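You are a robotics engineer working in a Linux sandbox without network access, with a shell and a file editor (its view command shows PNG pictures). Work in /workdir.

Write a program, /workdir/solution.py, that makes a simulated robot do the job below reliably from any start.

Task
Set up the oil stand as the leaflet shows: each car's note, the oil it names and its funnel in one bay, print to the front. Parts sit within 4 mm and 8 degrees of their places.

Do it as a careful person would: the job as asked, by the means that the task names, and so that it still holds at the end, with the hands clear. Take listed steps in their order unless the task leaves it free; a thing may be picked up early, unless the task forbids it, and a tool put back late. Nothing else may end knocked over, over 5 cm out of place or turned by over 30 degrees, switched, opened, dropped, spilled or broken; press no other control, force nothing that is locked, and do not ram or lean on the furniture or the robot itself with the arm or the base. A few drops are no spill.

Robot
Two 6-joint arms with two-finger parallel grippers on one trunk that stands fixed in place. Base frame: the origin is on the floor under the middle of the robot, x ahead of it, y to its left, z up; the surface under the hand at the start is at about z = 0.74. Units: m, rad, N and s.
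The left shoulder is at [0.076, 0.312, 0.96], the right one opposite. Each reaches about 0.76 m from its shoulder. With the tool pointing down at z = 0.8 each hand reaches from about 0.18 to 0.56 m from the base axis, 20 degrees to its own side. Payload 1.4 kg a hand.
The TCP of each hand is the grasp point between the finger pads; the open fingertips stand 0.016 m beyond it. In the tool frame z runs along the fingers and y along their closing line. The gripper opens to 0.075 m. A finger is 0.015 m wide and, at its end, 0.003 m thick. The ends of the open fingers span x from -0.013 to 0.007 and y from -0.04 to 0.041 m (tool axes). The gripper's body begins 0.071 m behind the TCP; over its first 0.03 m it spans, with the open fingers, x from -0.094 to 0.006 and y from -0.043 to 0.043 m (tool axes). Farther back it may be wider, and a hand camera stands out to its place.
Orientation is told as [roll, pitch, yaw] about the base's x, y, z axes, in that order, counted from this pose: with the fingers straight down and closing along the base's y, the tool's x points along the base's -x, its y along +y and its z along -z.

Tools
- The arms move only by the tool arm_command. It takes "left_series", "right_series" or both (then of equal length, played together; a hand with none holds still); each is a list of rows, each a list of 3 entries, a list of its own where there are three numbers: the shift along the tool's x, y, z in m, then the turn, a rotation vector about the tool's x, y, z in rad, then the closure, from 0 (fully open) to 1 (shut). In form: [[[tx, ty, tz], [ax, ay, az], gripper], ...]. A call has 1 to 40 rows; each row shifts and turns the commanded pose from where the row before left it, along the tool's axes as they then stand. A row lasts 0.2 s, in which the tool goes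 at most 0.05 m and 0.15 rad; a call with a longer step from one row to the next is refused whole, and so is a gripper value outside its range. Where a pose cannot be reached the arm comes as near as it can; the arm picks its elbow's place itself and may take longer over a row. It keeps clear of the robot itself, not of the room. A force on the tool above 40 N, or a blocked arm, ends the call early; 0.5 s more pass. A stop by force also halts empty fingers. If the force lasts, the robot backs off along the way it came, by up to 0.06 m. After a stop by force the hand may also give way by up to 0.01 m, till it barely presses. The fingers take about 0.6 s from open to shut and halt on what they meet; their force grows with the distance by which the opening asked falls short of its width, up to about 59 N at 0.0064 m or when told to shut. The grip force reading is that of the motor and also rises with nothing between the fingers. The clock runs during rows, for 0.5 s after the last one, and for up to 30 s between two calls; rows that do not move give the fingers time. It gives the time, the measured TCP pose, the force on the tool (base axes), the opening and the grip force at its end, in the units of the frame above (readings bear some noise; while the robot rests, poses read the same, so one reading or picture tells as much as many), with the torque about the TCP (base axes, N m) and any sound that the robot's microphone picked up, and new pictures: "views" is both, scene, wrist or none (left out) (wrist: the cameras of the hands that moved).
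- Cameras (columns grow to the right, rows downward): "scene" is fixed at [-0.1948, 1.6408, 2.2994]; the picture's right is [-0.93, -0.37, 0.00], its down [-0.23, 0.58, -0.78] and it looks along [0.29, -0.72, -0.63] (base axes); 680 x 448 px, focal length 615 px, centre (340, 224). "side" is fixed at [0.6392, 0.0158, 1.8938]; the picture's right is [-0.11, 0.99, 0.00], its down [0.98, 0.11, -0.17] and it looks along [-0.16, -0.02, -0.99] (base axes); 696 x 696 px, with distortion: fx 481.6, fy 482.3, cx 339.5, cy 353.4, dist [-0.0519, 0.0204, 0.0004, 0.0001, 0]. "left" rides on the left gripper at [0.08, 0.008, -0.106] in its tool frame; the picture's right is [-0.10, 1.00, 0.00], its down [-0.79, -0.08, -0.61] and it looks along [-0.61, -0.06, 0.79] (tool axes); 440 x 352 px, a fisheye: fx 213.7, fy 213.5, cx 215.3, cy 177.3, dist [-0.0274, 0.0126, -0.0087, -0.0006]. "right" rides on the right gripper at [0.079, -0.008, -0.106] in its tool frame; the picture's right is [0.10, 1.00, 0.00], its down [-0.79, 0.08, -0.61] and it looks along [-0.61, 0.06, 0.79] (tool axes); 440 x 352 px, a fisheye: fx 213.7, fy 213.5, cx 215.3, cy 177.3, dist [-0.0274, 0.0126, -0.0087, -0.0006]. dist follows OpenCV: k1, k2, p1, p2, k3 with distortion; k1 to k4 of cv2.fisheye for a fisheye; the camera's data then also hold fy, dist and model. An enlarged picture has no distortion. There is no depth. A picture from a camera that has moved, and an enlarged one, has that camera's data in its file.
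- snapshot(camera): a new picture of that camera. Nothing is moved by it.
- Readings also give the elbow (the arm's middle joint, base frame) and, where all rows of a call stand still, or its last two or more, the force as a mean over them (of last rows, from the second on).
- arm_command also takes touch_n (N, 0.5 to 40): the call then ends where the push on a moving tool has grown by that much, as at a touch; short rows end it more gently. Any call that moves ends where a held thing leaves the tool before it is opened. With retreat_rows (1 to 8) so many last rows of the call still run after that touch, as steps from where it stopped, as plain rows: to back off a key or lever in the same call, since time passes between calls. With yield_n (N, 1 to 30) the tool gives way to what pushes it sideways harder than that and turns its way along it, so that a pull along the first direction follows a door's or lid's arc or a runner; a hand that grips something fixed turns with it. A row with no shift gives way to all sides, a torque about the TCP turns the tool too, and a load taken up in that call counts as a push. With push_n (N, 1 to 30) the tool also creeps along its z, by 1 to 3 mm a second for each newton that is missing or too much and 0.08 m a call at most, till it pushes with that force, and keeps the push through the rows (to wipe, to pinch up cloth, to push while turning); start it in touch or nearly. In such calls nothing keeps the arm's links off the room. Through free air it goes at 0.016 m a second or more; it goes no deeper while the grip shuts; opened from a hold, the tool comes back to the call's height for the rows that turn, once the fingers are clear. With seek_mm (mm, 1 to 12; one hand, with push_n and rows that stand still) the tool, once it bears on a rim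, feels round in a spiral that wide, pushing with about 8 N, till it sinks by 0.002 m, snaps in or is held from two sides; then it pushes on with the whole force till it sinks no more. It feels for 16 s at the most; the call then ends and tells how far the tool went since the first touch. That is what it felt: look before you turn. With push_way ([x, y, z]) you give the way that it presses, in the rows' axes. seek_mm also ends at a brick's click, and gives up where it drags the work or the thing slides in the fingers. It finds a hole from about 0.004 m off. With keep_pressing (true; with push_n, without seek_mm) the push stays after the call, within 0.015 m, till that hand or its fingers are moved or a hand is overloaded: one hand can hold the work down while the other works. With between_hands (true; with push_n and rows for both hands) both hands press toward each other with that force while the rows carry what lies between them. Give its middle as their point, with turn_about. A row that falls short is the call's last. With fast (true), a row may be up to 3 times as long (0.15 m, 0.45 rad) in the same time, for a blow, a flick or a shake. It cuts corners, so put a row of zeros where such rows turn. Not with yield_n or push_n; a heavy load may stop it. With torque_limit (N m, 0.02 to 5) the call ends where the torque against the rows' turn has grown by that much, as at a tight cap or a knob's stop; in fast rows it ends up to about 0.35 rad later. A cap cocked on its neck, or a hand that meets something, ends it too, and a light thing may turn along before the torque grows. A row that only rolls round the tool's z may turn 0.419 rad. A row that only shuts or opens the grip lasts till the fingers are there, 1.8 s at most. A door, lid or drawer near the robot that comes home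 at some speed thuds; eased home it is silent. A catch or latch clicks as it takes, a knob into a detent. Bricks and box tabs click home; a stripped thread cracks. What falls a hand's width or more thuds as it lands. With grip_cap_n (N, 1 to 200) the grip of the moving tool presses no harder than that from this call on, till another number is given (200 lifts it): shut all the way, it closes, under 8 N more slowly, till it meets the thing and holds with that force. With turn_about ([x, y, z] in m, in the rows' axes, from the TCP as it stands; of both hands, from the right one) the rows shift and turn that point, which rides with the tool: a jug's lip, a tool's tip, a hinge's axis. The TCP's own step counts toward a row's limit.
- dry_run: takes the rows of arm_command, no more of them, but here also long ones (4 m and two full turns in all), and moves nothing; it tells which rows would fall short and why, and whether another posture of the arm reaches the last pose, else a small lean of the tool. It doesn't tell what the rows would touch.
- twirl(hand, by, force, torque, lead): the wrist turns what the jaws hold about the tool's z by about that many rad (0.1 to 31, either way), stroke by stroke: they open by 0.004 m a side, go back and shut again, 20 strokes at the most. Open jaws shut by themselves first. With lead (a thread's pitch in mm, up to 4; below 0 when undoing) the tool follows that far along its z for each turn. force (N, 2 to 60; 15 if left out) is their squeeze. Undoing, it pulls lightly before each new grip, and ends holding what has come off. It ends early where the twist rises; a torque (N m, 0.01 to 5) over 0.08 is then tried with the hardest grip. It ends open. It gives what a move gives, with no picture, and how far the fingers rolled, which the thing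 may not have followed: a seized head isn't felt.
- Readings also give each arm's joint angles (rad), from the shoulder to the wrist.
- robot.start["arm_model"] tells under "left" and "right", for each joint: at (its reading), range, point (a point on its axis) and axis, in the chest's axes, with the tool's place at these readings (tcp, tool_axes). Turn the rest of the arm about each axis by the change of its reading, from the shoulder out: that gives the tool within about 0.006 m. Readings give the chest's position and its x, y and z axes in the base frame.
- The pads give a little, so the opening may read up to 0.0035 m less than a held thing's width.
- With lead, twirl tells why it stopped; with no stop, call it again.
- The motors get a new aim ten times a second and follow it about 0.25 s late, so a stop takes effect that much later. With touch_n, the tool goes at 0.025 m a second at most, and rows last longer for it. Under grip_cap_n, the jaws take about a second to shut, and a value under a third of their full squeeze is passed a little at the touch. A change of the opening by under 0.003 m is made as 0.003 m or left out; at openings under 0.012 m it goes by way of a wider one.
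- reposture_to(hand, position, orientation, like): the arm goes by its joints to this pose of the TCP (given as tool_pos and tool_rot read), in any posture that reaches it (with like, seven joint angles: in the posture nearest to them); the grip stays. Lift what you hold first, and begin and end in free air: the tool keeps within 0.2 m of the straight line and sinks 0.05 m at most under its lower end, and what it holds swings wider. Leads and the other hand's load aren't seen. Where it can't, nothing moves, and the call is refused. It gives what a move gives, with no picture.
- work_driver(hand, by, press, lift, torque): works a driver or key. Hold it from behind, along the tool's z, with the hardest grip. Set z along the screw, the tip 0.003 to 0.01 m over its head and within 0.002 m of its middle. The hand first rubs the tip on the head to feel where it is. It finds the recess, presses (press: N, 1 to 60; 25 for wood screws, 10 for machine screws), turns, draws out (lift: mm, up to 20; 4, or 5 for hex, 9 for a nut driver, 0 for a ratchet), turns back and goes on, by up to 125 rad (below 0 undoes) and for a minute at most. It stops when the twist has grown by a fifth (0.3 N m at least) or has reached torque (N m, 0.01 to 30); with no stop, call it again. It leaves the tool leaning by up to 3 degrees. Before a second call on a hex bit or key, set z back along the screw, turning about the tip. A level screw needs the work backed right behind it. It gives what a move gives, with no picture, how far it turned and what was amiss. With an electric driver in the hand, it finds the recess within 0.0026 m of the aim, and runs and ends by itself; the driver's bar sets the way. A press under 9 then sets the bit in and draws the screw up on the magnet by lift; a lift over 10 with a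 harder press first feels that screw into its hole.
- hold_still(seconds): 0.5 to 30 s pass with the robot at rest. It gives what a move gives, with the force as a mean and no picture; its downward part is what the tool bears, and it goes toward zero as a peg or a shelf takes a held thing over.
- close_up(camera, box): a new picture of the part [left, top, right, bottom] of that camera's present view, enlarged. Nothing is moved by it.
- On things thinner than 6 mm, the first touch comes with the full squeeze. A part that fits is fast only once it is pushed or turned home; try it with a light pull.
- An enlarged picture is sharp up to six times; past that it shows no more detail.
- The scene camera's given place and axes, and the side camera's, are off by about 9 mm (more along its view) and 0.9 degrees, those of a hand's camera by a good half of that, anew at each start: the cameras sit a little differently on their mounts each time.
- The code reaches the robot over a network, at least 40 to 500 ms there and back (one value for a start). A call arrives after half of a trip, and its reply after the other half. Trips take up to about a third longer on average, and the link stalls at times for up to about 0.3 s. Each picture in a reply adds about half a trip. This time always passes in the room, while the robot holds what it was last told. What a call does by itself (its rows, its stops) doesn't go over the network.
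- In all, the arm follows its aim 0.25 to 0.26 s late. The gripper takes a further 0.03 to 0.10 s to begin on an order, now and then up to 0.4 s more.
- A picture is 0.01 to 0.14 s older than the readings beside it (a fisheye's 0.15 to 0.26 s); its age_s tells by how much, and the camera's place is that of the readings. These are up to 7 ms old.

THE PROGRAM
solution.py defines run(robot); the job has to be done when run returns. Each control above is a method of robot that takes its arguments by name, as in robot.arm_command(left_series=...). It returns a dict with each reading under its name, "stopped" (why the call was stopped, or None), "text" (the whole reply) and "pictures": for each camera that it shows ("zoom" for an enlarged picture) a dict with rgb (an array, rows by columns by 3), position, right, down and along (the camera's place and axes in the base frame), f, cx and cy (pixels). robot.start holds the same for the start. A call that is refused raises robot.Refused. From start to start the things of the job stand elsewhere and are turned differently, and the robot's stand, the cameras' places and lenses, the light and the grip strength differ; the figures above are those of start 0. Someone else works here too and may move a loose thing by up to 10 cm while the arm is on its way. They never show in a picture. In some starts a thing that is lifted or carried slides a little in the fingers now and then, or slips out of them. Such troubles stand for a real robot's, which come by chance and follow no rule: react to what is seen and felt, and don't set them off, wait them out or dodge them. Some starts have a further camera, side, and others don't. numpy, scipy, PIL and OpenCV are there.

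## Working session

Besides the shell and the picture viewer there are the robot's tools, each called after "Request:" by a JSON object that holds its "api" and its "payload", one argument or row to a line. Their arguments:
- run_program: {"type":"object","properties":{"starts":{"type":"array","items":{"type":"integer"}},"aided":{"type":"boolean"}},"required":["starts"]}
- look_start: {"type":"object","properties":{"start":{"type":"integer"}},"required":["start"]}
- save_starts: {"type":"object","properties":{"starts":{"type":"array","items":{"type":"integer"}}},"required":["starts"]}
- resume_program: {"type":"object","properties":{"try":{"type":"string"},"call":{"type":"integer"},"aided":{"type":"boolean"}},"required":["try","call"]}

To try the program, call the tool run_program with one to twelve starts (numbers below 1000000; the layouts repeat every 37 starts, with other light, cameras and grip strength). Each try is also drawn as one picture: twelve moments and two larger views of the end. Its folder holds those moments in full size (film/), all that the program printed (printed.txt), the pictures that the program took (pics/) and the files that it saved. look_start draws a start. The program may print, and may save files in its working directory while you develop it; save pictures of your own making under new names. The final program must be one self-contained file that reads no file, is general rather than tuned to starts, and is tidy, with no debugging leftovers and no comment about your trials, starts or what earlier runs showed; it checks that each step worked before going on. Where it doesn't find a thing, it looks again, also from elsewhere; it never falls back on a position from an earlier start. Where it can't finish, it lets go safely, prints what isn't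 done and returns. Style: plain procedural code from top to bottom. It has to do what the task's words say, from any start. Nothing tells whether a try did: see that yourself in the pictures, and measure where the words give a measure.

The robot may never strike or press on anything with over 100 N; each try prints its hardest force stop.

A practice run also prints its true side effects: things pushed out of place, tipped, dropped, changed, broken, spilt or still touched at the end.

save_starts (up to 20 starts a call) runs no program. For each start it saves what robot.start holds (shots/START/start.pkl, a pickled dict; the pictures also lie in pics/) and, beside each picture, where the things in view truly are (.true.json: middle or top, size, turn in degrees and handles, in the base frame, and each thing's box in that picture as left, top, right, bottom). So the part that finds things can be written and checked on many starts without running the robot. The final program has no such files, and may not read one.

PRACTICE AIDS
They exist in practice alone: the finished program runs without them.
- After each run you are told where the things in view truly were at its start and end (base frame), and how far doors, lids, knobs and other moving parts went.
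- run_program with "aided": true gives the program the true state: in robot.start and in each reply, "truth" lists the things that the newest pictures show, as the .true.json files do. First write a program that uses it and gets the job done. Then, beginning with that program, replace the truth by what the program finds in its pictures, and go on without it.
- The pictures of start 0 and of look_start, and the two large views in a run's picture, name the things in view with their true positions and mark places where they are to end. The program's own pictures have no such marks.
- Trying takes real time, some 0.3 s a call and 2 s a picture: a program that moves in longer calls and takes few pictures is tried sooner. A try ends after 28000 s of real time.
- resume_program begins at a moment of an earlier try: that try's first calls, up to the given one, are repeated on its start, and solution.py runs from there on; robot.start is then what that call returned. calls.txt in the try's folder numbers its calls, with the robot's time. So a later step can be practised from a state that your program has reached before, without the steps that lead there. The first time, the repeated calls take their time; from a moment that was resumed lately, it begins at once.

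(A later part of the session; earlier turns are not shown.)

```bash
cd /workdir && cat p_plan.py p_move.py
```

```text
# ---------------------------------------------------------------- room and routes

FAR = 0.03
JOINT_WEIGHTS = vec(1, 1, 0.8, 0.5, 0.4, 0.3)
SURROUNDINGS = neighbours() + [(np.eye(4), STAND["solids"])]
CROSSBEAM = np.array([solid(25, 0, 798, 862, 141, 420), solid(-50, 0, 862, 1800, 45, 45, 45)])
UNSEEN = np.eye(4), np.array([solid(0, 0, 0, 150, 300, 450)])
LINK_BALLS = {2: vec(*[(0, 0, z, 52) for z in range(0, 220, 40)]) * MM,
              3: vec((0, -18, 0, 42), (0, 18, 0, 42), (0, 0, -35, 36)) * MM,
              4: vec(*[(x, 0, 0, 38) for x in (-42, -14, 14, 42)]) * MM}


def gaps(bodies, balls):
    """How far each ball (middle, radius) is from the nearest body, up to FAR."""
    flat = balls.reshape(-1, 4)
    gap = np.full(len(flat), FAR)
    for T, solids in bodies:
        p, reach = apply(inv(T), flat[:, :3]), flat[:, 3] + FAR
        near = np.arange(len(flat))
        for i in (2, 0, 1):
            low, high = (solids[:, i] - solids[:, 3 + i]).min(), (solids[:, i] + solids[:, 3 + i]).max()
            near = near[np.abs(p[near, i] - (low + high) / 2) < (high - low) / 2 + reach[near]]
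        dx, dy, dz = np.moveaxis(np.abs(p[near, None] - solids[:, :3]) - solids[:, 3:6] + solids[:, 6:] * (1, 1, 0), -1, 0)
        across = corner_gap(dx, dy) - solids[:, 6]
        gap[near] = np.minimum(gap[near], corner_gap(across, dz).min(1) - flat[near, 3])
    return gap.reshape(balls.shape[:-1])


def corner_gap(a, b):
    return np.hypot(np.maximum(a, 0), np.maximum(b, 0)) + np.minimum(np.maximum(a, b), 0)


def carried(T, balls):
    points = apply(T, balls[:, :3])
    return np.concatenate([points, np.broadcast_to(balls[:, 3:], points.shape[:-1] + (1,))], -1)


def skin_balls(thing, T=np.eye(4)):
    return np.insert(apply(T, thing.form["skin"]), 3, 0.0, axis=-1)


def arm_balls(arm, q, own):
    """The balls of the arm's links, the forearm's first, and then those given in the tool's frame."""
    frames = arm.bias @ base_of(arm.model) @ np.array(joint_frames(arm.hand, q + arm.model[6:12]))
    return np.concatenate([carried(frames[k], balls) for k, balls in LINK_BALLS.items()]
                          + [carried(frames[6] @ step(arm.model[12:]), own)], -2)


def own_balls(arm):
    balls = hand_balls(arm.width)
    return np.vstack([balls, skin_balls(arm.held, arm.held.in_hand)]) if arm.held else balls


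def room(arm, q, bodies, own):
    """The arm's clearances in each posture: from each of the bodies, and of the hand from its own forearm."""
    balls = arm_balls(arm, q, own)
    fore, hand = balls[..., None, :len(LINK_BALLS[2]), :], balls[..., np.flatnonzero(np.hypot(own[:, 0], own[:, 1]) > 0.055) - len(own), None, :]
    to_self = np.linalg.norm(fore[..., :3] - hand[..., :3], axis=-1) - fore[..., 3] - hand[..., 3] + 0.02
    return np.stack([gaps([body], balls).min(-1) for body in bodies] + [to_self.min((-1, -2), initial=FAR)], -1)


def bodies_of(job, *left_out):
    names = [t.name for t in left_out if t]
    return [(t.T, t.form["solids"]) for t in job.things.values() if t.T is not None and t.name not in names]


def trunk_pose(job):
    """The robot's base frame. The fingertips' readings tell it best."""
    offsets = [seen[:3, 3] - forward(arm.hand, q)[:3, 3] for arm in job.arms.values() for q, seen, _ in arm.sightings[:8]]
    return shift(np.mean(offsets, 0) if offsets else -AHEAD)


def scenery(job, *left_out):
    return SURROUNDINGS + [(job.trunk, CROSSBEAM)] + bodies_of(job, *left_out)


def other_arm(job, arm):
    return next(other for other in job.arms.values() if other is not arm)


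def as_solids(balls):
    return balls[:, (0, 1, 2, 3, 3, 3, 3)]


def arm_body(arm, margin=0.0, sinking=0.0):
    """An arm as a body, with a margin all round and room to sink."""
    balls = arm_balls(arm, arm.q, hand_balls(arm.width))
    return np.eye(4), as_solids(balls[balls[:, 3] > 0.011] + (0, 0, 0, margin)) + sinking / 2 * vec(0, 0, -1, 0, 0, 1, 0)


def obstacles(job, arm, sinking=0.0):
    return scenery(job, arm.held) + [arm_body(other_arm(job, arm), 0.03, sinking)] + ([UNSEEN] if job.searching else [])


def between(a, b, grain=0.025):
    return np.linspace(a, b, 2 + int(np.abs(b - a).max() / grain))


def route(job, arm, goal):
    """Postures up to the goal, to each of which the arm can go straight by its joints, or None.

    The shortest chain through random postures is checked; a spot that is not free makes all ways near it dearer."""
    bodies, own = obstacles(job, arm), own_balls(arm)
    ends = np.array([arm.q, goal])
    end_tools, end_room = tool_at(arm, ends), room(arm, ends, bodies, own)
    up = arm.held.in_hand[:3, 2] if arm.held and arm.held.kind in UPRIGHT else None

    def free(q):
        tools = tool_at(arm, q)
        far, angle = apart(tools[:, None, None], end_tools[:, None])
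        needed = np.minimum(end_room + 0.3 * far, 0) + 0.7 * np.maximum(end_room, 0) - 0.001 + 0.06 * far + 0.006 * angle
        ok = (room(arm, q, bodies, own) > np.minimum(needed.min(1), 0.02)).all(1)
        return ok if up is None else ok & (tools[:, 2, :3] @ up > min(0.85, (end_tools[:, 2, :3] @ up).min() - 0.1))

    if free(between(*ends)).all():
        return [goal]
    for count, scatter in ((400, 1.0), (1500, 1.3), (2500, 1.8)):
        away = [shift(d * way) @ T for T in end_tools for d in (0.02, 0.04, 0.07, 0.11)
                for way in (Z, -T[:3, 2], unit(Z - T[:3, 2]), unit(Z - 2 * X))]
        line = tool_at(arm, ends[0] + np.clip(RANDOM.uniform(-0.3, 1.3, (count, 1)), 0, 1) * (ends[1] - ends[0]))
        noise = RANDOM.normal(size=(count, 6)) * vec(0.07, 0.07, 0.06, 0.25, 0.25, 0.35) * RANDOM.uniform(0.2, scatter, (count, 1))
        tools = pose(spin(noise[:, 3:])[:, :3, :3] @ line[:, :3, :3], line[:, :3, 3] + noise[:, :3] + (-0.02, 0, 0.08))
        q, slack = joints_for(arm, np.concatenate([away, tools]))
        nodes = np.vstack([ends, q[slack > 0.05][free(q[slack > 0.05])][:400]])
        length = np.linalg.norm((nodes[:, None] - nodes) * JOINT_WEIGHTS, axis=-1)
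        cost, checked = length + 0.12, np.zeros(length.shape, bool)
        for _ in range(count // 8):
            before = dijkstra(cost, indices=1, return_predecessors=True)[1]
            if before[0] < 0:
                break
            chain = [0]
            while chain[-1] != 1:
                chain.append(before[chain[-1]])
            for i, j in zip(chain, chain[1:]):
                q = between(nodes[i], nodes[j])
                bad = [] if checked[i, j] else q[~free(q)]
                checked[i, j] = checked[j, i] = True
                if len(bad):
                    far = np.linalg.norm((nodes - bad[len(bad) // 2]) * JOINT_WEIGHTS, axis=1)
                    cost += 0.15 * np.exp((length - far - far[:, None]) / 0.03) * ~checked
                    cost[i, j] = cost[j, i] = 0
                    break
            else:
                return list(nodes[chain[1:]])
    return None


def in_view(pic, cameras, points):
    """For cameras like the picture's at these poses: how well each point would show, from 0 to 1."""
    v = apply(inv(cameras), points)
    inner = cv2.erode(pic.free, np.ones((15, 15), np.uint8), borderValue=0)
    return sample(inner, to_pixels(pic, v)) * np.minimum(0.2 / np.linalg.norm(v, axis=-1), 1)


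def hidden_from(eyes, points, bodies):
    """For each eye, which of the points the bodies hide from it."""
    return blocked(np.tile(points, (len(eyes), 1)), np.repeat(eyes, len(points), 0), bodies).reshape(len(eyes), len(points))


def viewpoints(job, arm, points, screens, earlier, toward):
    """Postures, the best first, that show the points and the stand, and from other sides than earlier pictures.

    The points may be wanted from the side that they look toward."""
    eyes = points[RANDOM.integers(len(points), size=8000)] + RANDOM.normal(size=(8000, 3)) * (0.13, 0.13, 0)
    eyes[:, 2] = RANDOM.uniform(0.15, 0.42, 8000)
    facing = spin(RANDOM.normal(size=(8000, 3)) * (0.5, 0.5, 0)) @ turn(Z, RANDOM.uniform(-np.pi, np.pi, 8000))
    q, slack = joints_for(arm, shift(eyes) @ facing @ pose(DOWN) @ shift(-arm.mount[:3, 3]))
    q = q[slack > 0.12]
    cameras = tool_at(arm, q) @ arm.mount
    ways = unit(cameras[:, None, :3, 3] - points)
    worth = in_view(arm.pic, cameras, points) * np.clip(2 * ways[..., 2], 0, 1) * np.exp(2 * ways @ toward)
    for pic in earlier:
        alike = np.exp(3 * ((ways * unit(pic.T[:3, 3] - points)).sum(-1) - 1))
        worth *= 1 - (0.3 + 0.7 * alike) * in_view(pic, pic.T, points)
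    score = worth.mean(1) * (0.15 + (in_view(arm.pic, cameras, STAND["marks"][::4, :3]) > 0).mean(1) ** 2)
    for seen in arm.sightings[-8:]:
        score *= 1 - 0.5 * np.exp(-((q - seen[0]) ** 2).sum(1) / 0.7)
    score *= np.exp(-0.06 * np.abs(q - arm.q).sum(1))
    best = np.argsort(-score)[:600]
    bodies = obstacles(job, arm, 0.11 if other_arm(job, arm).held else 0)
    best = best[room(arm, q[best], bodies, own_balls(arm)).min(1) > 0.025][:80]
    shown = (worth[best] * ~hidden_from(cameras[best, :3, 3], points, screens)).sum(1) / (worth[best].sum(1) + 1e-9)
    return q[best[np.argsort(-score[best] * shown ** 2)]]


# ---------------------------------------------------------------- moving and looking

PLAY, STIFFNESS = np.radians((0.2, 0.3, 0.2, 0.12, 0.22, 0.2)), vec(80, 80, 80, 10, 10, 10)
WEIGHT = {"tray": 1.6, "rail": 1.3, "funnel": 0.2, "bottle": 2.6, "note": 0.1}


class Setback(Exception):
    """A step did not work."""


def insist(action, *arguments):
    """Do something, and after a setback once or twice more."""
    for _ in range(2):
        try:
            return action(*arguments)
        except Setback as setback:
            print(setback)
    return action(*arguments)


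def aimed_joints(arm):
    return inverse(arm.hand, arm.aim)[0]


def timed(arm, q, pace):
    """Tool poses, one for each row, along a close chain of postures, starting and ending gently."""
    T = forward(arm.hand, q)
    far, angle = apart(T[:-1], T[1:])
    length = np.r_[0, np.cumsum(np.maximum.reduce([far / 0.045, angle / 0.14, np.abs(np.diff(q, axis=0)).max(1) / 0.16]))]
    t = np.linspace(0, 1, int(1.5 * length[-1] / pace) + 3)[1:]
    return forward(arm.hand, np.array([np.interp(t * t * (3 - 2 * t) * length[-1], length, joint) for joint in q.T]).T)


def send(job, arm, poses, **options):
    """Command the tool through these poses, as the robot reckons them. It takes rows to four decimals."""
    for i in range(0, len(poses), 40):
        aim, rows = arm.aim, []
        for T in poses[i:i + 40]:
            d = unstep(inv(aim) @ T).round(4)
            aim = aim @ step(d)
            rows.append([d[:3].tolist(), d[3:].tolist(), arm.closure])
        try:
            reply = job.robot.arm_command(**{arm.hand + "_series": rows}, **options)
        except job.robot.Refused as refusal:
            raise Setback(f"the {arm.hand} arm refused a move: {refusal}") from refusal
        arm.aim, arm.q, arm.width = aim, read_joints(reply, arm.hand), reply[arm.hand + "_gripper_width"]
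        if arm.held:
            arm.held.T = tool_at(arm, arm.q) @ arm.held.in_hand
        if reply["stopped"] or "out of reach" in reply["text"]:
            arm.aim = read_pose(reply, arm.hand)
            raise Setback(f"the {arm.hand} arm ended early: {reply['stopped'] or 'out of reach'}")
    return reply


def give(arm, q):
    """How far the joints give under the held thing's weight."""
    if not arm.held:
        return 0.0
    frames = joint_frames(arm.hand, q + arm.model[6:12])
    middle = middle_of(arm.held, frames[6] @ arm.held.in_hand)
    levers = [np.cross(F[:, :3, axis], middle - F[:, :3, 3])[:, 2] for F, axis in zip(frames, (2, 1, 1, 1, 0, 2))]
    return -WEIGHT[arm.held.kind] * np.array(levers).T / STIFFNESS


def follow(job, arm, chains, pace, touching=False):
    """Go along close chains of postures. Each joint is led by its load, its friction's play and the sag seen so far."""
    aim, poses = aimed_joints(arm), []
    for chain in chains:
        lead = arm.sag - give(arm, chain) + PLAY * np.clip(np.gradient(chain, axis=0) * len(chain) / 0.002, -1, 1)
        aims = np.vstack([aim, np.clip(chain + lead, LOW, HIGH)[1:]])
        poses.append(timed(arm, aims, pace))
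        aim = aims[-1]
    send(job, arm, np.concatenate(poses))
    if not touching:
        arm.sag = np.clip(arm.sag + 0.7 * (chain[-1] - arm.q + aim - (chain + lead)[-1]), -0.06, 0.06)


def swing(job, arm, postures):
    """Go straight by the joints from one posture to the next."""
    follow(job, arm, [between(a, b) for a, b in zip([arm.q, *postures], postures)], 0.6 if arm.held else 1.0)
    arm.bias = np.eye(4)


def travel(job, arm, goal):
    """Go to a posture by a free route."""
    postures = route(job, arm, goal)
    if postures is None:
        raise Setback(f"no free way for the {arm.hand} arm")
    swing(job, arm, postures)


def parked_joints(arm):
    return vec(0.95 * SIDE[arm.hand], -0.2, 1.75, 1.4, 0, 0)


def is_parked(arm):
    return np.abs(arm.q - parked_joints(arm)).max() < 0.05


def park(job, arm):
    if not is_parked(arm) and not arm.held:
        travel(job, arm, parked_joints(arm))


def nearest_joints(arm, T):
    """Readings for tool poses. Where a joint is at its end, the foot of the held thing is still kept in its place."""
    foot, aim = arm.held.in_hand if arm.held else np.eye(4), T
    for _ in range(4):
        q = np.clip(joints_for(arm, aim)[0], LOW + 0.015, HIGH - 0.015)
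        aim = shift((T @ foot - tool_at(arm, q) @ foot)[..., :3, 3]) @ aim
    return q


def glide(job, arm, *stops, pace=0.35, touching=False):
    """Go in straight lines through true poses of the tool."""
    chains, t = [], np.linspace(0, 1, 12)[:, None]
    for here, stop in zip([tool_at(arm, arm.q), *stops], stops):
        turning = (here @ spin(t * rotvec(inv(here) @ stop)))[:, :3, :3]
        chains.append(nearest_joints(arm, pose(turning, here[:3, 3] * (1 - t) + stop[:3, 3] * t)))
    follow(job, arm, chains, pace, touching)


def settle(job, arm, tool, way, points, tolerance):
    """Bring the tool to rest at a true pose, as judged at some points that belong to it.

    Each try comes in along the same way, so that the joints' friction acts alike in all of them."""
    goal = nearest_joints(arm, tool)
    back = nearest_joints(arm, shift(-0.008 * way) @ tool) - goal
    back += PLAY * np.sign(back)
    for _ in range(4):
        follow(job, arm, [between(arm.q, goal + back), between(goal + back, goal)], 0.35)
        miss = apply(tool_at(arm, arm.q) @ inv(tool_at(arm, goal)), points) - points
        if np.linalg.norm(miss * (1, 1, 0.5), axis=1).max() < tolerance:
            break


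def look(job, arm):
    """Take a picture with the hand's camera, and learn from it where the hand truly is."""
    pic = new_picture(send(job, arm, [arm.aim], views="wrist")["pictures"][arm.hand])
    pic.hand, pic.q, pic.seen = arm.hand, arm.q, None
    place_picture(arm, pic, modelled(arm.hand, arm.model, arm.q))
    if len(arm.mounts) < 4 and not arm.held:
        fit_mount(arm, pic)
        place_picture(arm, pic, pic.tool)
    arm.pic = pic = blot(pic, [apply(pic.tool, points) for points in hand_hulls(arm.width)])
    sight_stand(arm, pic, bodies_of(job))
    job.trunk = trunk_pose(job)
    place_picture(arm, pic, best_tool(arm, pic))
    arm.bias = pic.tool @ inv(modelled(arm.hand, arm.model, arm.q))
    if arm.held:
        arm.held.T = pic.tool @ arm.held.in_hand
    return pic


def look_at(job, arm, points, earlier, thing=None, toward=0 * Z):
    """Take a picture of the points, which may lie on a thing, from a new side. Gives a list of it, or an empty one."""
    other = other_arm(job, arm)
    try:
        park(job, other)
        for q in viewpoints(job, arm, points, scenery(job, thing) + [arm_body(other)], earlier, toward)[:5]:
            postures = route(job, arm, q)
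            if postures:
                swing(job, arm, postures)
                return [look(job, arm)]
    except Setback as setback:
        print(setback)
    return []


def rise(job, arm):
    """From wherever the hand starts, go up clear of the bench and out to its side."""
    above, slack = inverse(arm.hand, shift(max(1.0 - arm.aim[2, 3], 0) * Z) @ arm.aim)
    swing(job, arm, [above if slack > 0 else arm.q - vec(0, 0.45, 0, 0, 0, 0), parked_joints(arm)])


def find_stand(job, arm):
    """Look ahead, and then to either side, until the hand's camera has seen the stand and the fingers."""
    side = SIDE[arm.hand]
    for x, y, lean in ((0.33, 0.1, 0.15), (0.3, 0.2, 0.3), (0.36, 0.0, 0.2), (0.27, 0.08, 0.0)):
        view = shift(vec(x, y * side, 1.02)) @ turn(Z, -0.3 * side) @ turn(Y, -lean - 0.15) @ pose(DOWN)
        swing(job, arm, [inverse(arm.hand, view)[0]])
        pic = look(job, arm)
        if arm.sightings and arm.mounts:
            return pic
    raise Setback(f"the {arm.hand} hand does not find the stand")
```

```bash
cd /workdir && cat d_base.py d_a.py d_r.py d_drop.py; cat drop res pr rng; cat t18.py; cat t3.py
```

```text
import pickle,time,sys,traceback,copy
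np.set_printoptions(precision=1,suppress=True,linewidth=190)
DBG=SimpleNamespace(calls=0,truth={},S=None,job=None,log=[],clock=0,reply=None,busy=None)
def _sb(s,m): Exception.__init__(s,m); s.args=('SETBACK call %d '%DBG.calls+m,)
Setback.__init__=_sb
def mmdeg(T):
    d=unstep(T); return np.concatenate([d[...,:3]*1e3,np.degrees(d[...,3:])],-1)
class Spy:
    def __init__(s,r): s.r=r; s.start=r.start; s.Refused=r.Refused; s.take(r.start)
    def take(s,rep):
        for t in rep.get('truth',None) or []:
            o=DBG.truth.get(t['name'])
            if o and DBG.S is not None and 'centre' in t and t['name'] not in (DBG.busy,'measuring glass'):
                d=np.linalg.norm(vec(*t['centre'])-o['centre']); a=abs((t.get('yaw',0)-o.get('yaw',0)+180)%360-180)
                if d>0.004 or a>3: print('MOVED',DBG.calls,t['name'],(vec(*o['centre'])-DBG.S)*1e3,o.get('yaw'),'at',o['at'],'->',(vec(*t['centre'])-DBG.S)*1e3,t.get('yaw'),t.get('tilt'))
            DBG.truth[t['name']]=dict(t,at=DBG.calls)
        if DBG.S is None and 'orange oil note' in DBG.truth:
            n=DBG.truth['orange oil note']['centre']; DBG.S=vec(n[0]+0.0255,n[1]-0.215,0.74)
        DBG.clock=rep.get('clock',DBG.clock); DBG.reply=rep
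    def __getattr__(s,k):
        def f(**kw):
            rep=getattr(s.r,k)(**kw); DBG.calls+=1; s.take(rep)
            if rep.get('stopped'): print('   STOP call',DBG.calls,rep['stopped'])
            return rep
        return f
def true_name(thing):
    w=thing.name.split()
    return {'note':w[0]+' oil note','bottle':'small %s oil bottle'%w[0],'funnel':'small '+thing.name}.get(thing.kind,thing.name)
def true_of(thing):
    t=DBG.truth.get(true_name(thing))
    if t is None or DBG.S is None: return ''
    return 'true %s yaw %.0f tilt %s%s'%((vec(*t['centre'])-DBG.S)*1e3,t['yaw'],t.get('tilt',0),'' if t['at']>=DBG.calls-1 else ' OLD')
def centre_of(thing,T):
    p=thing.form['skin']; return apply(T,((p.min(0)+p.max(0))/2)[None])[0]*1e3
def note(tag,thing,found=None,arm=None,tool=None):
    out='%3d %5.0f %-9s %-13s'%(DBG.calls,DBG.clock,tag,thing.name)
    if found is not None:
        out+=' m %.2f/%.2f/%d at %s r %s'%(found.match,found.met,found.count,centre_of(thing,found.T),mmdeg(found.T)[3:])
        if arm is not None: out+=' d %s stand %.2f'%(mmdeg(inv(arm.pic.tool)@found.T@inv(thing.in_hand)),arm.pic.met)
        out+=' '+true_of(thing)
    if tool is not None:
        T=tool_at(arm,arm.q); out+=' miss %s %s w %.1f F %s g %.0f'%((T-tool)[:3,3]*1e3,mmdeg(T@inv(tool))[3:],arm.width*1e3,vec(*DBG.reply[arm.hand+'_contact_force']),DBG.reply[arm.hand+'_grasp_force'])
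    print(out)
    if tag=='gripped': DBG.busy=true_name(thing)
    if tag=='find': DBG.busy=None
    if found is not None:
        pic=max((a.pic for a in DBG.job.arms.values()),key=lambda p:p.n)
        DBG.log.append((tag,thing.name,found.T,thing.T,pic,{k:t.T for k,t in DBG.job.things.items()},true_of(thing)))
_look=look
def look(job,arm):
    p=_look(job,arm); p.n=DBG.calls; return p
def save(job,name):
    pickle.dump({k:v for k,v in vars(job).items() if k!='robot'}|dict(calls=DBG.calls,S=DBG.S),open(name,'wb'))
def show(m):
    G=m.grasp; t=m.thing
    k='twist' if m.hold is TWISTING else 'drag' if m.hold is DRAGGING else 'stop' if not in_stand(t,m.target) else 'set'
    print('PLAN call %d %s %s w%.0f cost %.1f'%(DBG.calls,t.name,k,m.hold.width*1e3,m.cost),m.arm.hand,'yaw %.0f lean %.0f y %.0f'%(np.degrees(np.arctan2(-G[0,1],G[1,1])),np.degrees(np.arcsin(-G[2,0])),apply(G,vec(0,0,.016)[None])[0,1]*1e3),'to',mmdeg(m.target))
    DBG.states[DBG.calls]=pickle.dumps(slim(DBG.job))
DBG.states={}
def slim(job):
    d={k:v for k,v in vars(job).items() if k not in('robot','pics','move')}
    d['things']={k:SimpleNamespace(**{**vars(t),'form':None,'setbacks':[]}) for k,t in job.things.items()}
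    return d|dict(calls=DBG.calls,S=DBG.S)
def restore(job,path,call):
    d=pickle.loads(pickle.load(open(path,'rb'))[call]); DBG.S=d.pop('S'); DBG.calls=d.pop('calls')
    for k,t in d['things'].items(): t.form=job.things[k].form; t.rests=job.things[k].rests; t.bay=job.things[k].bay; t.fallen=getattr(t,"fallen",False); t.done=getattr(t,"done",False)
    vars(job).update(d)
_send=send
DBG.moves=[]
def send(job,arm,poses,**o):
    q0=aimed_joints(arm)
    try: return _send(job,arm,poses,**o)
    finally: DBG.moves.append((DBG.calls,arm.hand,inverse(arm.hand,np.array(poses))[0],q0,arm.q,arm.held and arm.held.name,arm.sag))
def finish(job):
    pickle.dump(DBG.log,open('log.pkl','wb')); pickle.dump(DBG.moves,open('moves.pkl','wb')); pickle.dump(DBG.states,open('states.pkl','wb')); pickle.dump(getattr(job,'pics',None),open('survey_pics.pkl','wb'))

_glide=glide
def glide(job,arm,*stops,**o):
    _glide(job,arm,*stops,**o)
    if DBG.verbose: print('      glide',DBG.calls,(tool_at(arm,arm.q)-stops[-1])[:3,3]*1e3,np.degrees(arm.sag).round(2).tolist())
DBG.verbose=False
_run=run
_new_job=new_job
def new_job(robot):
    DBG.job=_new_job(robot); return DBG.job
def run(robot):
    try: _run(Spy(robot))
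    except Exception: traceback.print_exc(file=sys.stdout)
    finish(DBG.job)
    print('CPU %.0f CLOCK %.0f CALLS %d'%(time.process_time(),DBG.clock,DBG.calls))
def run(robot):
    job=DBG.job=SimpleNamespace(robot=Spy(robot),things=new_things(),move=None)
    restore(job,'/workdir/runs/%s/states.pkl'%RESUME[0],RESUME[1])
    try:
        insist(set_all,job,[t for t in job.things.values() if t.goal is not None])
        for a in job.arms.values(): withdraw(job,a)
    except Exception: traceback.print_exc(file=sys.stdout)
    finish(job)
    print('CPU %.0f CLOCK %.0f'%(time.process_time(),DBG.clock))

_send2=send
def send(job,arm,poses,**o):
    t=arm.held
    if t is None or not DROP.get(t.name) or len(poses)<3: return _send2(job,arm,poses,**o)
    k=DROP[t.name][0]
    if k>=len(poses):
        DROP[t.name][0]-=len(poses); return _send2(job,arm,poses,**o)
    DROP[t.name].pop(0)
    if k>0: _send2(job,arm,poses[:k])
    arm.closure=float(np.clip(1-(arm.width+0.007)/OPENING,0,1))
    _send2(job,arm,list(poses[k:k+1])+[poses[k]]*2)
    arm.closure=1.0; _send2(job,arm,[arm.aim]*3)
    print('   STOP forced drop call',DBG.calls,t.name,'from',centre_of(t,t.T),'width %.1f'%(arm.width*1e3))
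    raise Setback('the held thing left the tool')
def run(robot):
    if RESUME:
        job=DBG.job=SimpleNamespace(robot=Spy(robot),things=new_things())
        restore(job,'/workdir/runs/%s/states.pkl'%RESUME[0],RESUME[1])
    else:
        job=DBG.job=new_job(Spy(robot)); find_all(job)
    for t in job.things.values():
        if t.goal is None or t.kind not in KINDS: continue
        try: set_part(job,t); print('DONE',t.name,DBG.calls,'cpu %.0f'%time.process_time(),true_of(t))
        except Exception: traceback.print_exc(file=sys.stdout)
        finish(job)
    print('CPU %.0f CLOCK %.0f'%(time.process_time(),DBG.clock))
#!/bin/bash
# drop RUN CALL KINDS DROPS
echo "RESUME=('$1',$2); KINDS='$3'; DROP=$4" > /workdir/d_rr.py; /workdir/mk sol d_base.py d_rr.py d_drop.py
#!/bin/bash
echo "RESUME=('$1',$2)" > /workdir/d_rr.py; /workdir/mk sol d_base.py d_rr.py ${3:-d_r.py}
#!/bin/bash
# pr run [grep pattern]
grep -v "^ *File\|^    \|Traceback\|^\.$\|^$\|^====" /workdir/runs/$1/printed.txt | grep -E "${2:-.}" | grep -v measuring | sed 's/  */ /g; s/\[ /[/g; s/ \]/]/g; s/\. / /g' | cut -c1-200
#!/bin/bash
# rng run from to
/workdir/pr $1 | awk -v a=$2 -v b=$3 '{n=$1; if($1=="PLAN"||$1=="STOP"||$1=="SETBACK")n=$3; if($1=="MOVED")n=$2; if(n+0>=a&&n+0<=b)print}' | cut -c1-${4:-190}
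def desc(m):
    G=m.grasp; k='twist' if m.hold is TWISTING else ''
    return '%sw%.0f %s %.1f dir %s -> %s up %.1f'%(k,m.hold.width*1e3,m.arm.hand[0],m.cost,(m.origin@G)[:3,2].round(1),cen(m.thing,m.target).round(),m.target[2,2])
def trial(call,nm,T,tag):
    job=state('030_start41',call); job.searching=False; t=job.things[nm]; t.T=T; t.fallen=True; t0=time.time(); out=[]
    g=gaps(scenery(job,t)[1:],skin_balls(t,T)).min()
    if g<0: return
    for _ in range(7):
        m=next_move(job,t); out.append(desc(m))
        if not np.isfinite(m.cost): break
        m.thing.T=m.target
        if is_set(t): break
    print('OK ' if is_set(t) else 'BAD',nm,tag,cen(t,T).round(),'gap %.0f'%(g*1e3),'axis',T[:3,2].round(1),'%.0fs\n      '%(time.time()-t0),'\n       '.join(out),flush=True)
rng=np.random.default_rng(int(sys.argv[2]))
kind=sys.argv[1]
for n in range(int(sys.argv[3])):
    rests=RESTS[kind]; k=rng.integers(kind=='bottle',len(rests)); R=rests[k]
    nm='grey bottle' if kind=='bottle' else 'blue funnel'
    th=new_things()[nm]; R=shift(-middle_of(th,R)*(1,1,0))@R
    p=vec(rng.uniform(-.22,.1),rng.uniform(-.27,.2),0)
    trial(235 if kind=='bottle' else 127,nm,shift(p)@turn(Z,rng.uniform(0,6.28))@R,'rest %d'%k)
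def show(s,m,tag=''):
    t=m.thing; G=m.grasp
    k='twist' if m.hold is TWISTING else 'drag' if m.hold is DRAGGING else 'stop' if not in_stand(t,m.target) else 'set'
    return '%s:%s/%s%.1f'%(t.name[:2]+t.kind[0],k,m.arm.hand[0],m.cost)
for s in map(int,sys.argv[1:]) if len(sys.argv)>1 else range(37):
    job,S=ideal(s); job.searching=False; out=[]; t0=time.time()
    for t in job.things.values():
        if t.goal is None: continue
        for n in range(8):
            far,ang=apart(t.T,t.goal)
            if far<.005 and ang<(.05 if t.kind=='funnel' else .25): break
            m=next_move(job,t); out.append(show(s,m))
            if not np.isfinite(m.cost): break
            m.thing.T=m.target
        t.T=t.goal
    print(s,' '.join(out),'%.0fs'%(time.time()-t0),flush=True)
```

```bash
cd /workdir && cat t_dev.py && (timeout 500 ./mk t3.py 0 1 2 3 4 5 2>&1 | tail -12)
```

```text
import pickle,glob,json,time,sys
from PIL import Image
np.set_printoptions(precision=2,suppress=True,linewidth=170)
def draw(pic,items=(),scale=2,others=(),mask=False,pts=(),gamma=1):
    im=cv2.resize(pic.rgb,None,fx=scale,fy=scale,interpolation=cv2.INTER_CUBIC)
    if gamma!=1: im=((im/255.)**gamma*255).astype('u1')
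    if mask:
        m=cv2.resize(pic.free,im.shape[1::-1],interpolation=cv2.INTER_NEAREST); im[m==0,2]=np.maximum(im[m==0,2],110)
    def dots(uv,col,r=13):
        for u in uv: cv2.circle(im,tuple(np.round(((u+.5)*scale-.5)*16).astype(int).tolist()),r,col,-1,cv2.LINE_AA,4)
    for form,T,col in items: dots(seen_edges(pic,form,T,others)[1],col)
    for P,col in pts: dots(project(pic,P),col,20)
    return im
def label(im,t):
    cv2.putText(im,t,(3,14),0,0.45,(0,0,0),3);cv2.putText(im,t,(3,14),0,0.45,(255,255,0),1); return im
def sheet(ims,cols=2,out='v/a.png'):
    h=max(i.shape[0] for i in ims);w=max(i.shape[1] for i in ims); cols=min(cols,len(ims))
    o=np.zeros((h*((len(ims)+cols-1)//cols),w*cols,3),'u1')
    for k,i in enumerate(ims): o[h*(k//cols):,w*(k%cols):][:i.shape[0],:i.shape[1]]=i
    Image.fromarray(o).save('/workdir/'+out)
def mmdeg(T):
    d=unstep(T); return np.concatenate([d[...,:3]*1e3,np.degrees(d[...,3:])],-1)
def true_things(tr,S=None):
    if S is None:
        n=tr['orange oil note']['centre']; S=vec(n[0]+0.0255,n[1]-0.215,0.74)
    out={}
    for name,t in tr.items():
        c=vec(*t['centre'])-S; w=name.split()
        if name=='drip tray': k='drip tray'
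        elif name=='funnel rail': k='funnel rail'
        elif w[-1]=='note': k=w[0]+' note'
        elif name.endswith('oil bottle'): k=w[1]+' bottle'
        elif w[-1]=='funnel': k=w[1]+' funnel'
        else: continue
        if w[-1]=='funnel':
            sx=0.04*(1 if t['yaw']>90 else -1)*0; ax=unit(vec(0,-0.987,0.16)); T=shift([c[0],-0.163,0.0055])@turn(X,np.pi/2-0.16)@turn(Z,np.pi+(0.3 if t['yaw']>90 else -0.3))
        else: T=shift(c-t['size'][2]/2*Z)@turn(Z,np.radians(t['yaw']+90))
        out[k]=T
    out['note rack']=shift([-.0255,.215,0]); out['red bottle']=shift([.21,.262,0])
    return out,S
def box_pts(T,s,n=40):
    P=[]
    for ax in range(3):
        for a in (-1,1):
            for b in (-1,1):
                q=np.zeros((n,3)); q[:,ax]=np.linspace(-1,1,n); q[:,(ax+1)%3]=a; q[:,(ax+2)%3]=b; P.append(s[:3]+q*s[3:6])
    return apply(T,np.vstack(P))
def surveys(): return [(d,pickle.load(open(d,'rb'))) for d in sorted(glob.glob('runs/01[12]_start*/survey.pkl'))]
def rect(p,T,us,vs,ax=(1,2),at=0):
    U,V=np.meshgrid(us,vs); P=np.full(U.shape+(3,),float(at)); P[...,ax[0]]=U; P[...,ax[1]]=V
    return cv2.remap(p.rgb,project(p,apply(T,P*MM)).astype('f4'),None,cv2.INTER_CUBIC)
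def job_of(D):
    job=SimpleNamespace(arms=D['arms'],things=new_things(),surveyed=True); job.trunk=trunk_pose(job); return job
def ideal(s):
    import truthlib
    tt,S=true_things(truthlib.truth(s)); st=truthlib.start(s)
    job=SimpleNamespace(arms={h:new_arm(st,h) for h in SIDE},things=new_things(),surveyed=True,trunk=shift(-S))
    for a in job.arms.values(): a.model[:3]=AHEAD-S
    for k,T in tt.items(): job.things[k].T=T
    if len(tt)<13: print('missing',set(job.things)-set(tt))
    return job,S
def gdesc(thing,G):
    return 'yaw %.0f lean %.0f y %.0f'%(np.degrees(np.arctan2(-G[0,1],G[1,1])),np.degrees(np.arcsin(-G[2,0])),apply(G,vec(0,0,.016)[None])[0,1]*1e3)
def why(job,t,T,opening,sel=None):
    K=HANDLING[t.kind]; names=['bench','rig','shelf','leaf','leaf0','leaf2','leaf20','stand','beam']+[o.name for o in job.things.values() if o.T is not None and o is not t]
    for arm in job.arms.values():
        tools=T@K.grasps; h=clear_height(t,T)
        q,sl=joints_for(arm,np.array([tools,tools@shift(-STAND_OFF*Z),shift(h*Z)@tools]))
        for k in range(len(tools)):
            if sel and not sel(K.grasps[k],k): continue
            if sl[:,k].min()<-.15: continue
            b=arm_balls(arm,q[:,k],hand_balls(opening)); g=np.array([gaps([B],b) for B in scenery(job,t)]); tip=np.r_[np.zeros(13,bool),hand_balls(opening)[:,2]>-.025]
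            out=''
            for m in (tip,~tip):
                gg=np.where(m,g,1); i=np.unravel_index(gg.argmin(),gg.shape); out+=' | %.1f %s w%d %s'%(gg.min()*1e3,names[i[0]],i[1],i[2] if i[2]<13 else (hand_balls(opening)[i[2]-13]*1e3).round())
            print(arm.hand[0],gdesc(t,K.grasps[k]),'slack',sl[:,k],np.degrees(q[0,k]).round(),out)
def all_surveys():
    out=[]
    for d,D in surveys():
        job=job_of(D); job.pics=D['pics']
        for k,T in true_things(D['truth'])[0].items(): job.things[k].T=T
        out.append((d,job))
    for d in sorted(glob.glob('runs/*/surveyed.pkl')): out.append((d,SimpleNamespace(**pickle.load(open(d,'rb')))))
    return out
def logs(p,c):
    r,g,b=np.moveaxis(np.log(c/p.bench+.05),-1,0); return np.stack([r-g,b-g,g],-1)
def scene(poses):
    job=SimpleNamespace(things=new_things(),trunk=shift(-AHEAD),searching=False)
    for k,T in poses.items(): job.things[k].T=T
    return job
def cen(t,T): p=apply(T,t.form['skin']); return ((p.min(0)+p.max(0))/2*1e3).round(1)
def load(d): return pickle.load(open(f'runs/{d}/log.pkl','rb'))
def state(d,call):
    D=pickle.loads(pickle.load(open(f'runs/{d}/states.pkl','rb'))[call]); job=SimpleNamespace(**D); f=new_things()
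    for k,t in job.things.items(): t.form=f[k].form; t.rests=f[k].rests; t.bay=f[k].bay; t.fallen=getattr(t,"fallen",False); t.done=getattr(t,"done",False)
    return job
def nearest(job,arm,q,own=None):
    own=own_balls(arm) if own is None else own
    names=['bench','rig','shelf','leaf','leaf0','leaf2','leaf20','stand','beam']+[o.name for o in job.things.values() if o.T is not None and not (arm.held and o.name==arm.held.name)]
    b=arm_balls(arm,q,own); g=np.array([gaps([B],b) for B in scenery(job,arm.held)]); i=np.unravel_index(g.argmin(),g.shape)
    return '%.1f %s %s room %.1f'%(g.min()*1e3,names[i[0]],i[1] if i[1]<13 else (own[i[1]-13]*1e3).round(),1e3*room(arm,q,scenery(job,arm.held),own).min())
0 drt:set/r2.3 fur:set/l2.8 orf:set/r2.2 orf:twist/r0.6 blf:set/r3.1 blf:twist/r0.5 grb:stop/r4.7 grf:set/r1.7 grb:set/l0.5 blb:stop/l3.8 blb:set/r0.5 grb:set/r1.5 orn:set/l0.7 bln:set/l0.8 grn:set/l1.0 76s
1 drt:set/l0.3 fur:drag/r0.6 fur:set/l0.2 orf:set/r2.1 orf:twist/l0.4 blf:set/r1.3 blf:twist/r0.3 grb:stop/r4.4 grf:set/r1.5 grf:twist/l0.3 grb:set/l0.4 blb:set/l0.4 grb:set/r0.5 orn:set/l0.6 bln:set/l0.9 grn:set/l0.9 93s
2 drt:set/r1.4 fur:set/l0.7 blb:stop/r4.1 orf:set/r2.1 orf:twist/r0.5 blf:set/r2.0 blf:twist/r0.4 grf:set/r1.5 grb:set/r1.2 blb:set/r0.4 grb:set/r0.8 orn:set/l0.7 bln:set/l0.8 grn:set/l0.9 72s
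3 drt:set/l0.3 grb:stop/l3.8 fur:drag/l0.6 fur:set/l0.3 orf:set/r2.3 orf:twist/l0.3 blf:set/r1.3 blf:twist/r0.3 grb:stop/r4.2 grf:set/r1.4 grf:twist/l0.3 grb:set/l0.4 blb:set/l0.5 grb:set/l0.5 orn:set/l0.4 bln:set/l1.0 grn:set/l1.0 113s
4 drt:set/l1.4 fur:set/l1.7 orf:set/r2.1 orf:twist/r0.5 blf:set/r2.0 blf:twist/r0.4 grb:stop/r4.3 grf:set/r1.5 grb:set/l0.6 blb:set/l0.5 grb:set/r0.4 orn:set/l0.7 bln:set/l0.8 grn:set/l0.9 70s
5 drt:set/l1.7 fur:set/l1.4 orf:set/r2.1 orf:twist/r0.5 blf:set/r1.9 blf:twist/r0.4 grf:set/r1.7 grb:set/l0.6 blb:set/l1.0 grb:stop/r3.9 grb:set/r0.4 orn:set/l0.5 bln:set/l0.9 grn:set/l0.9 47s
```

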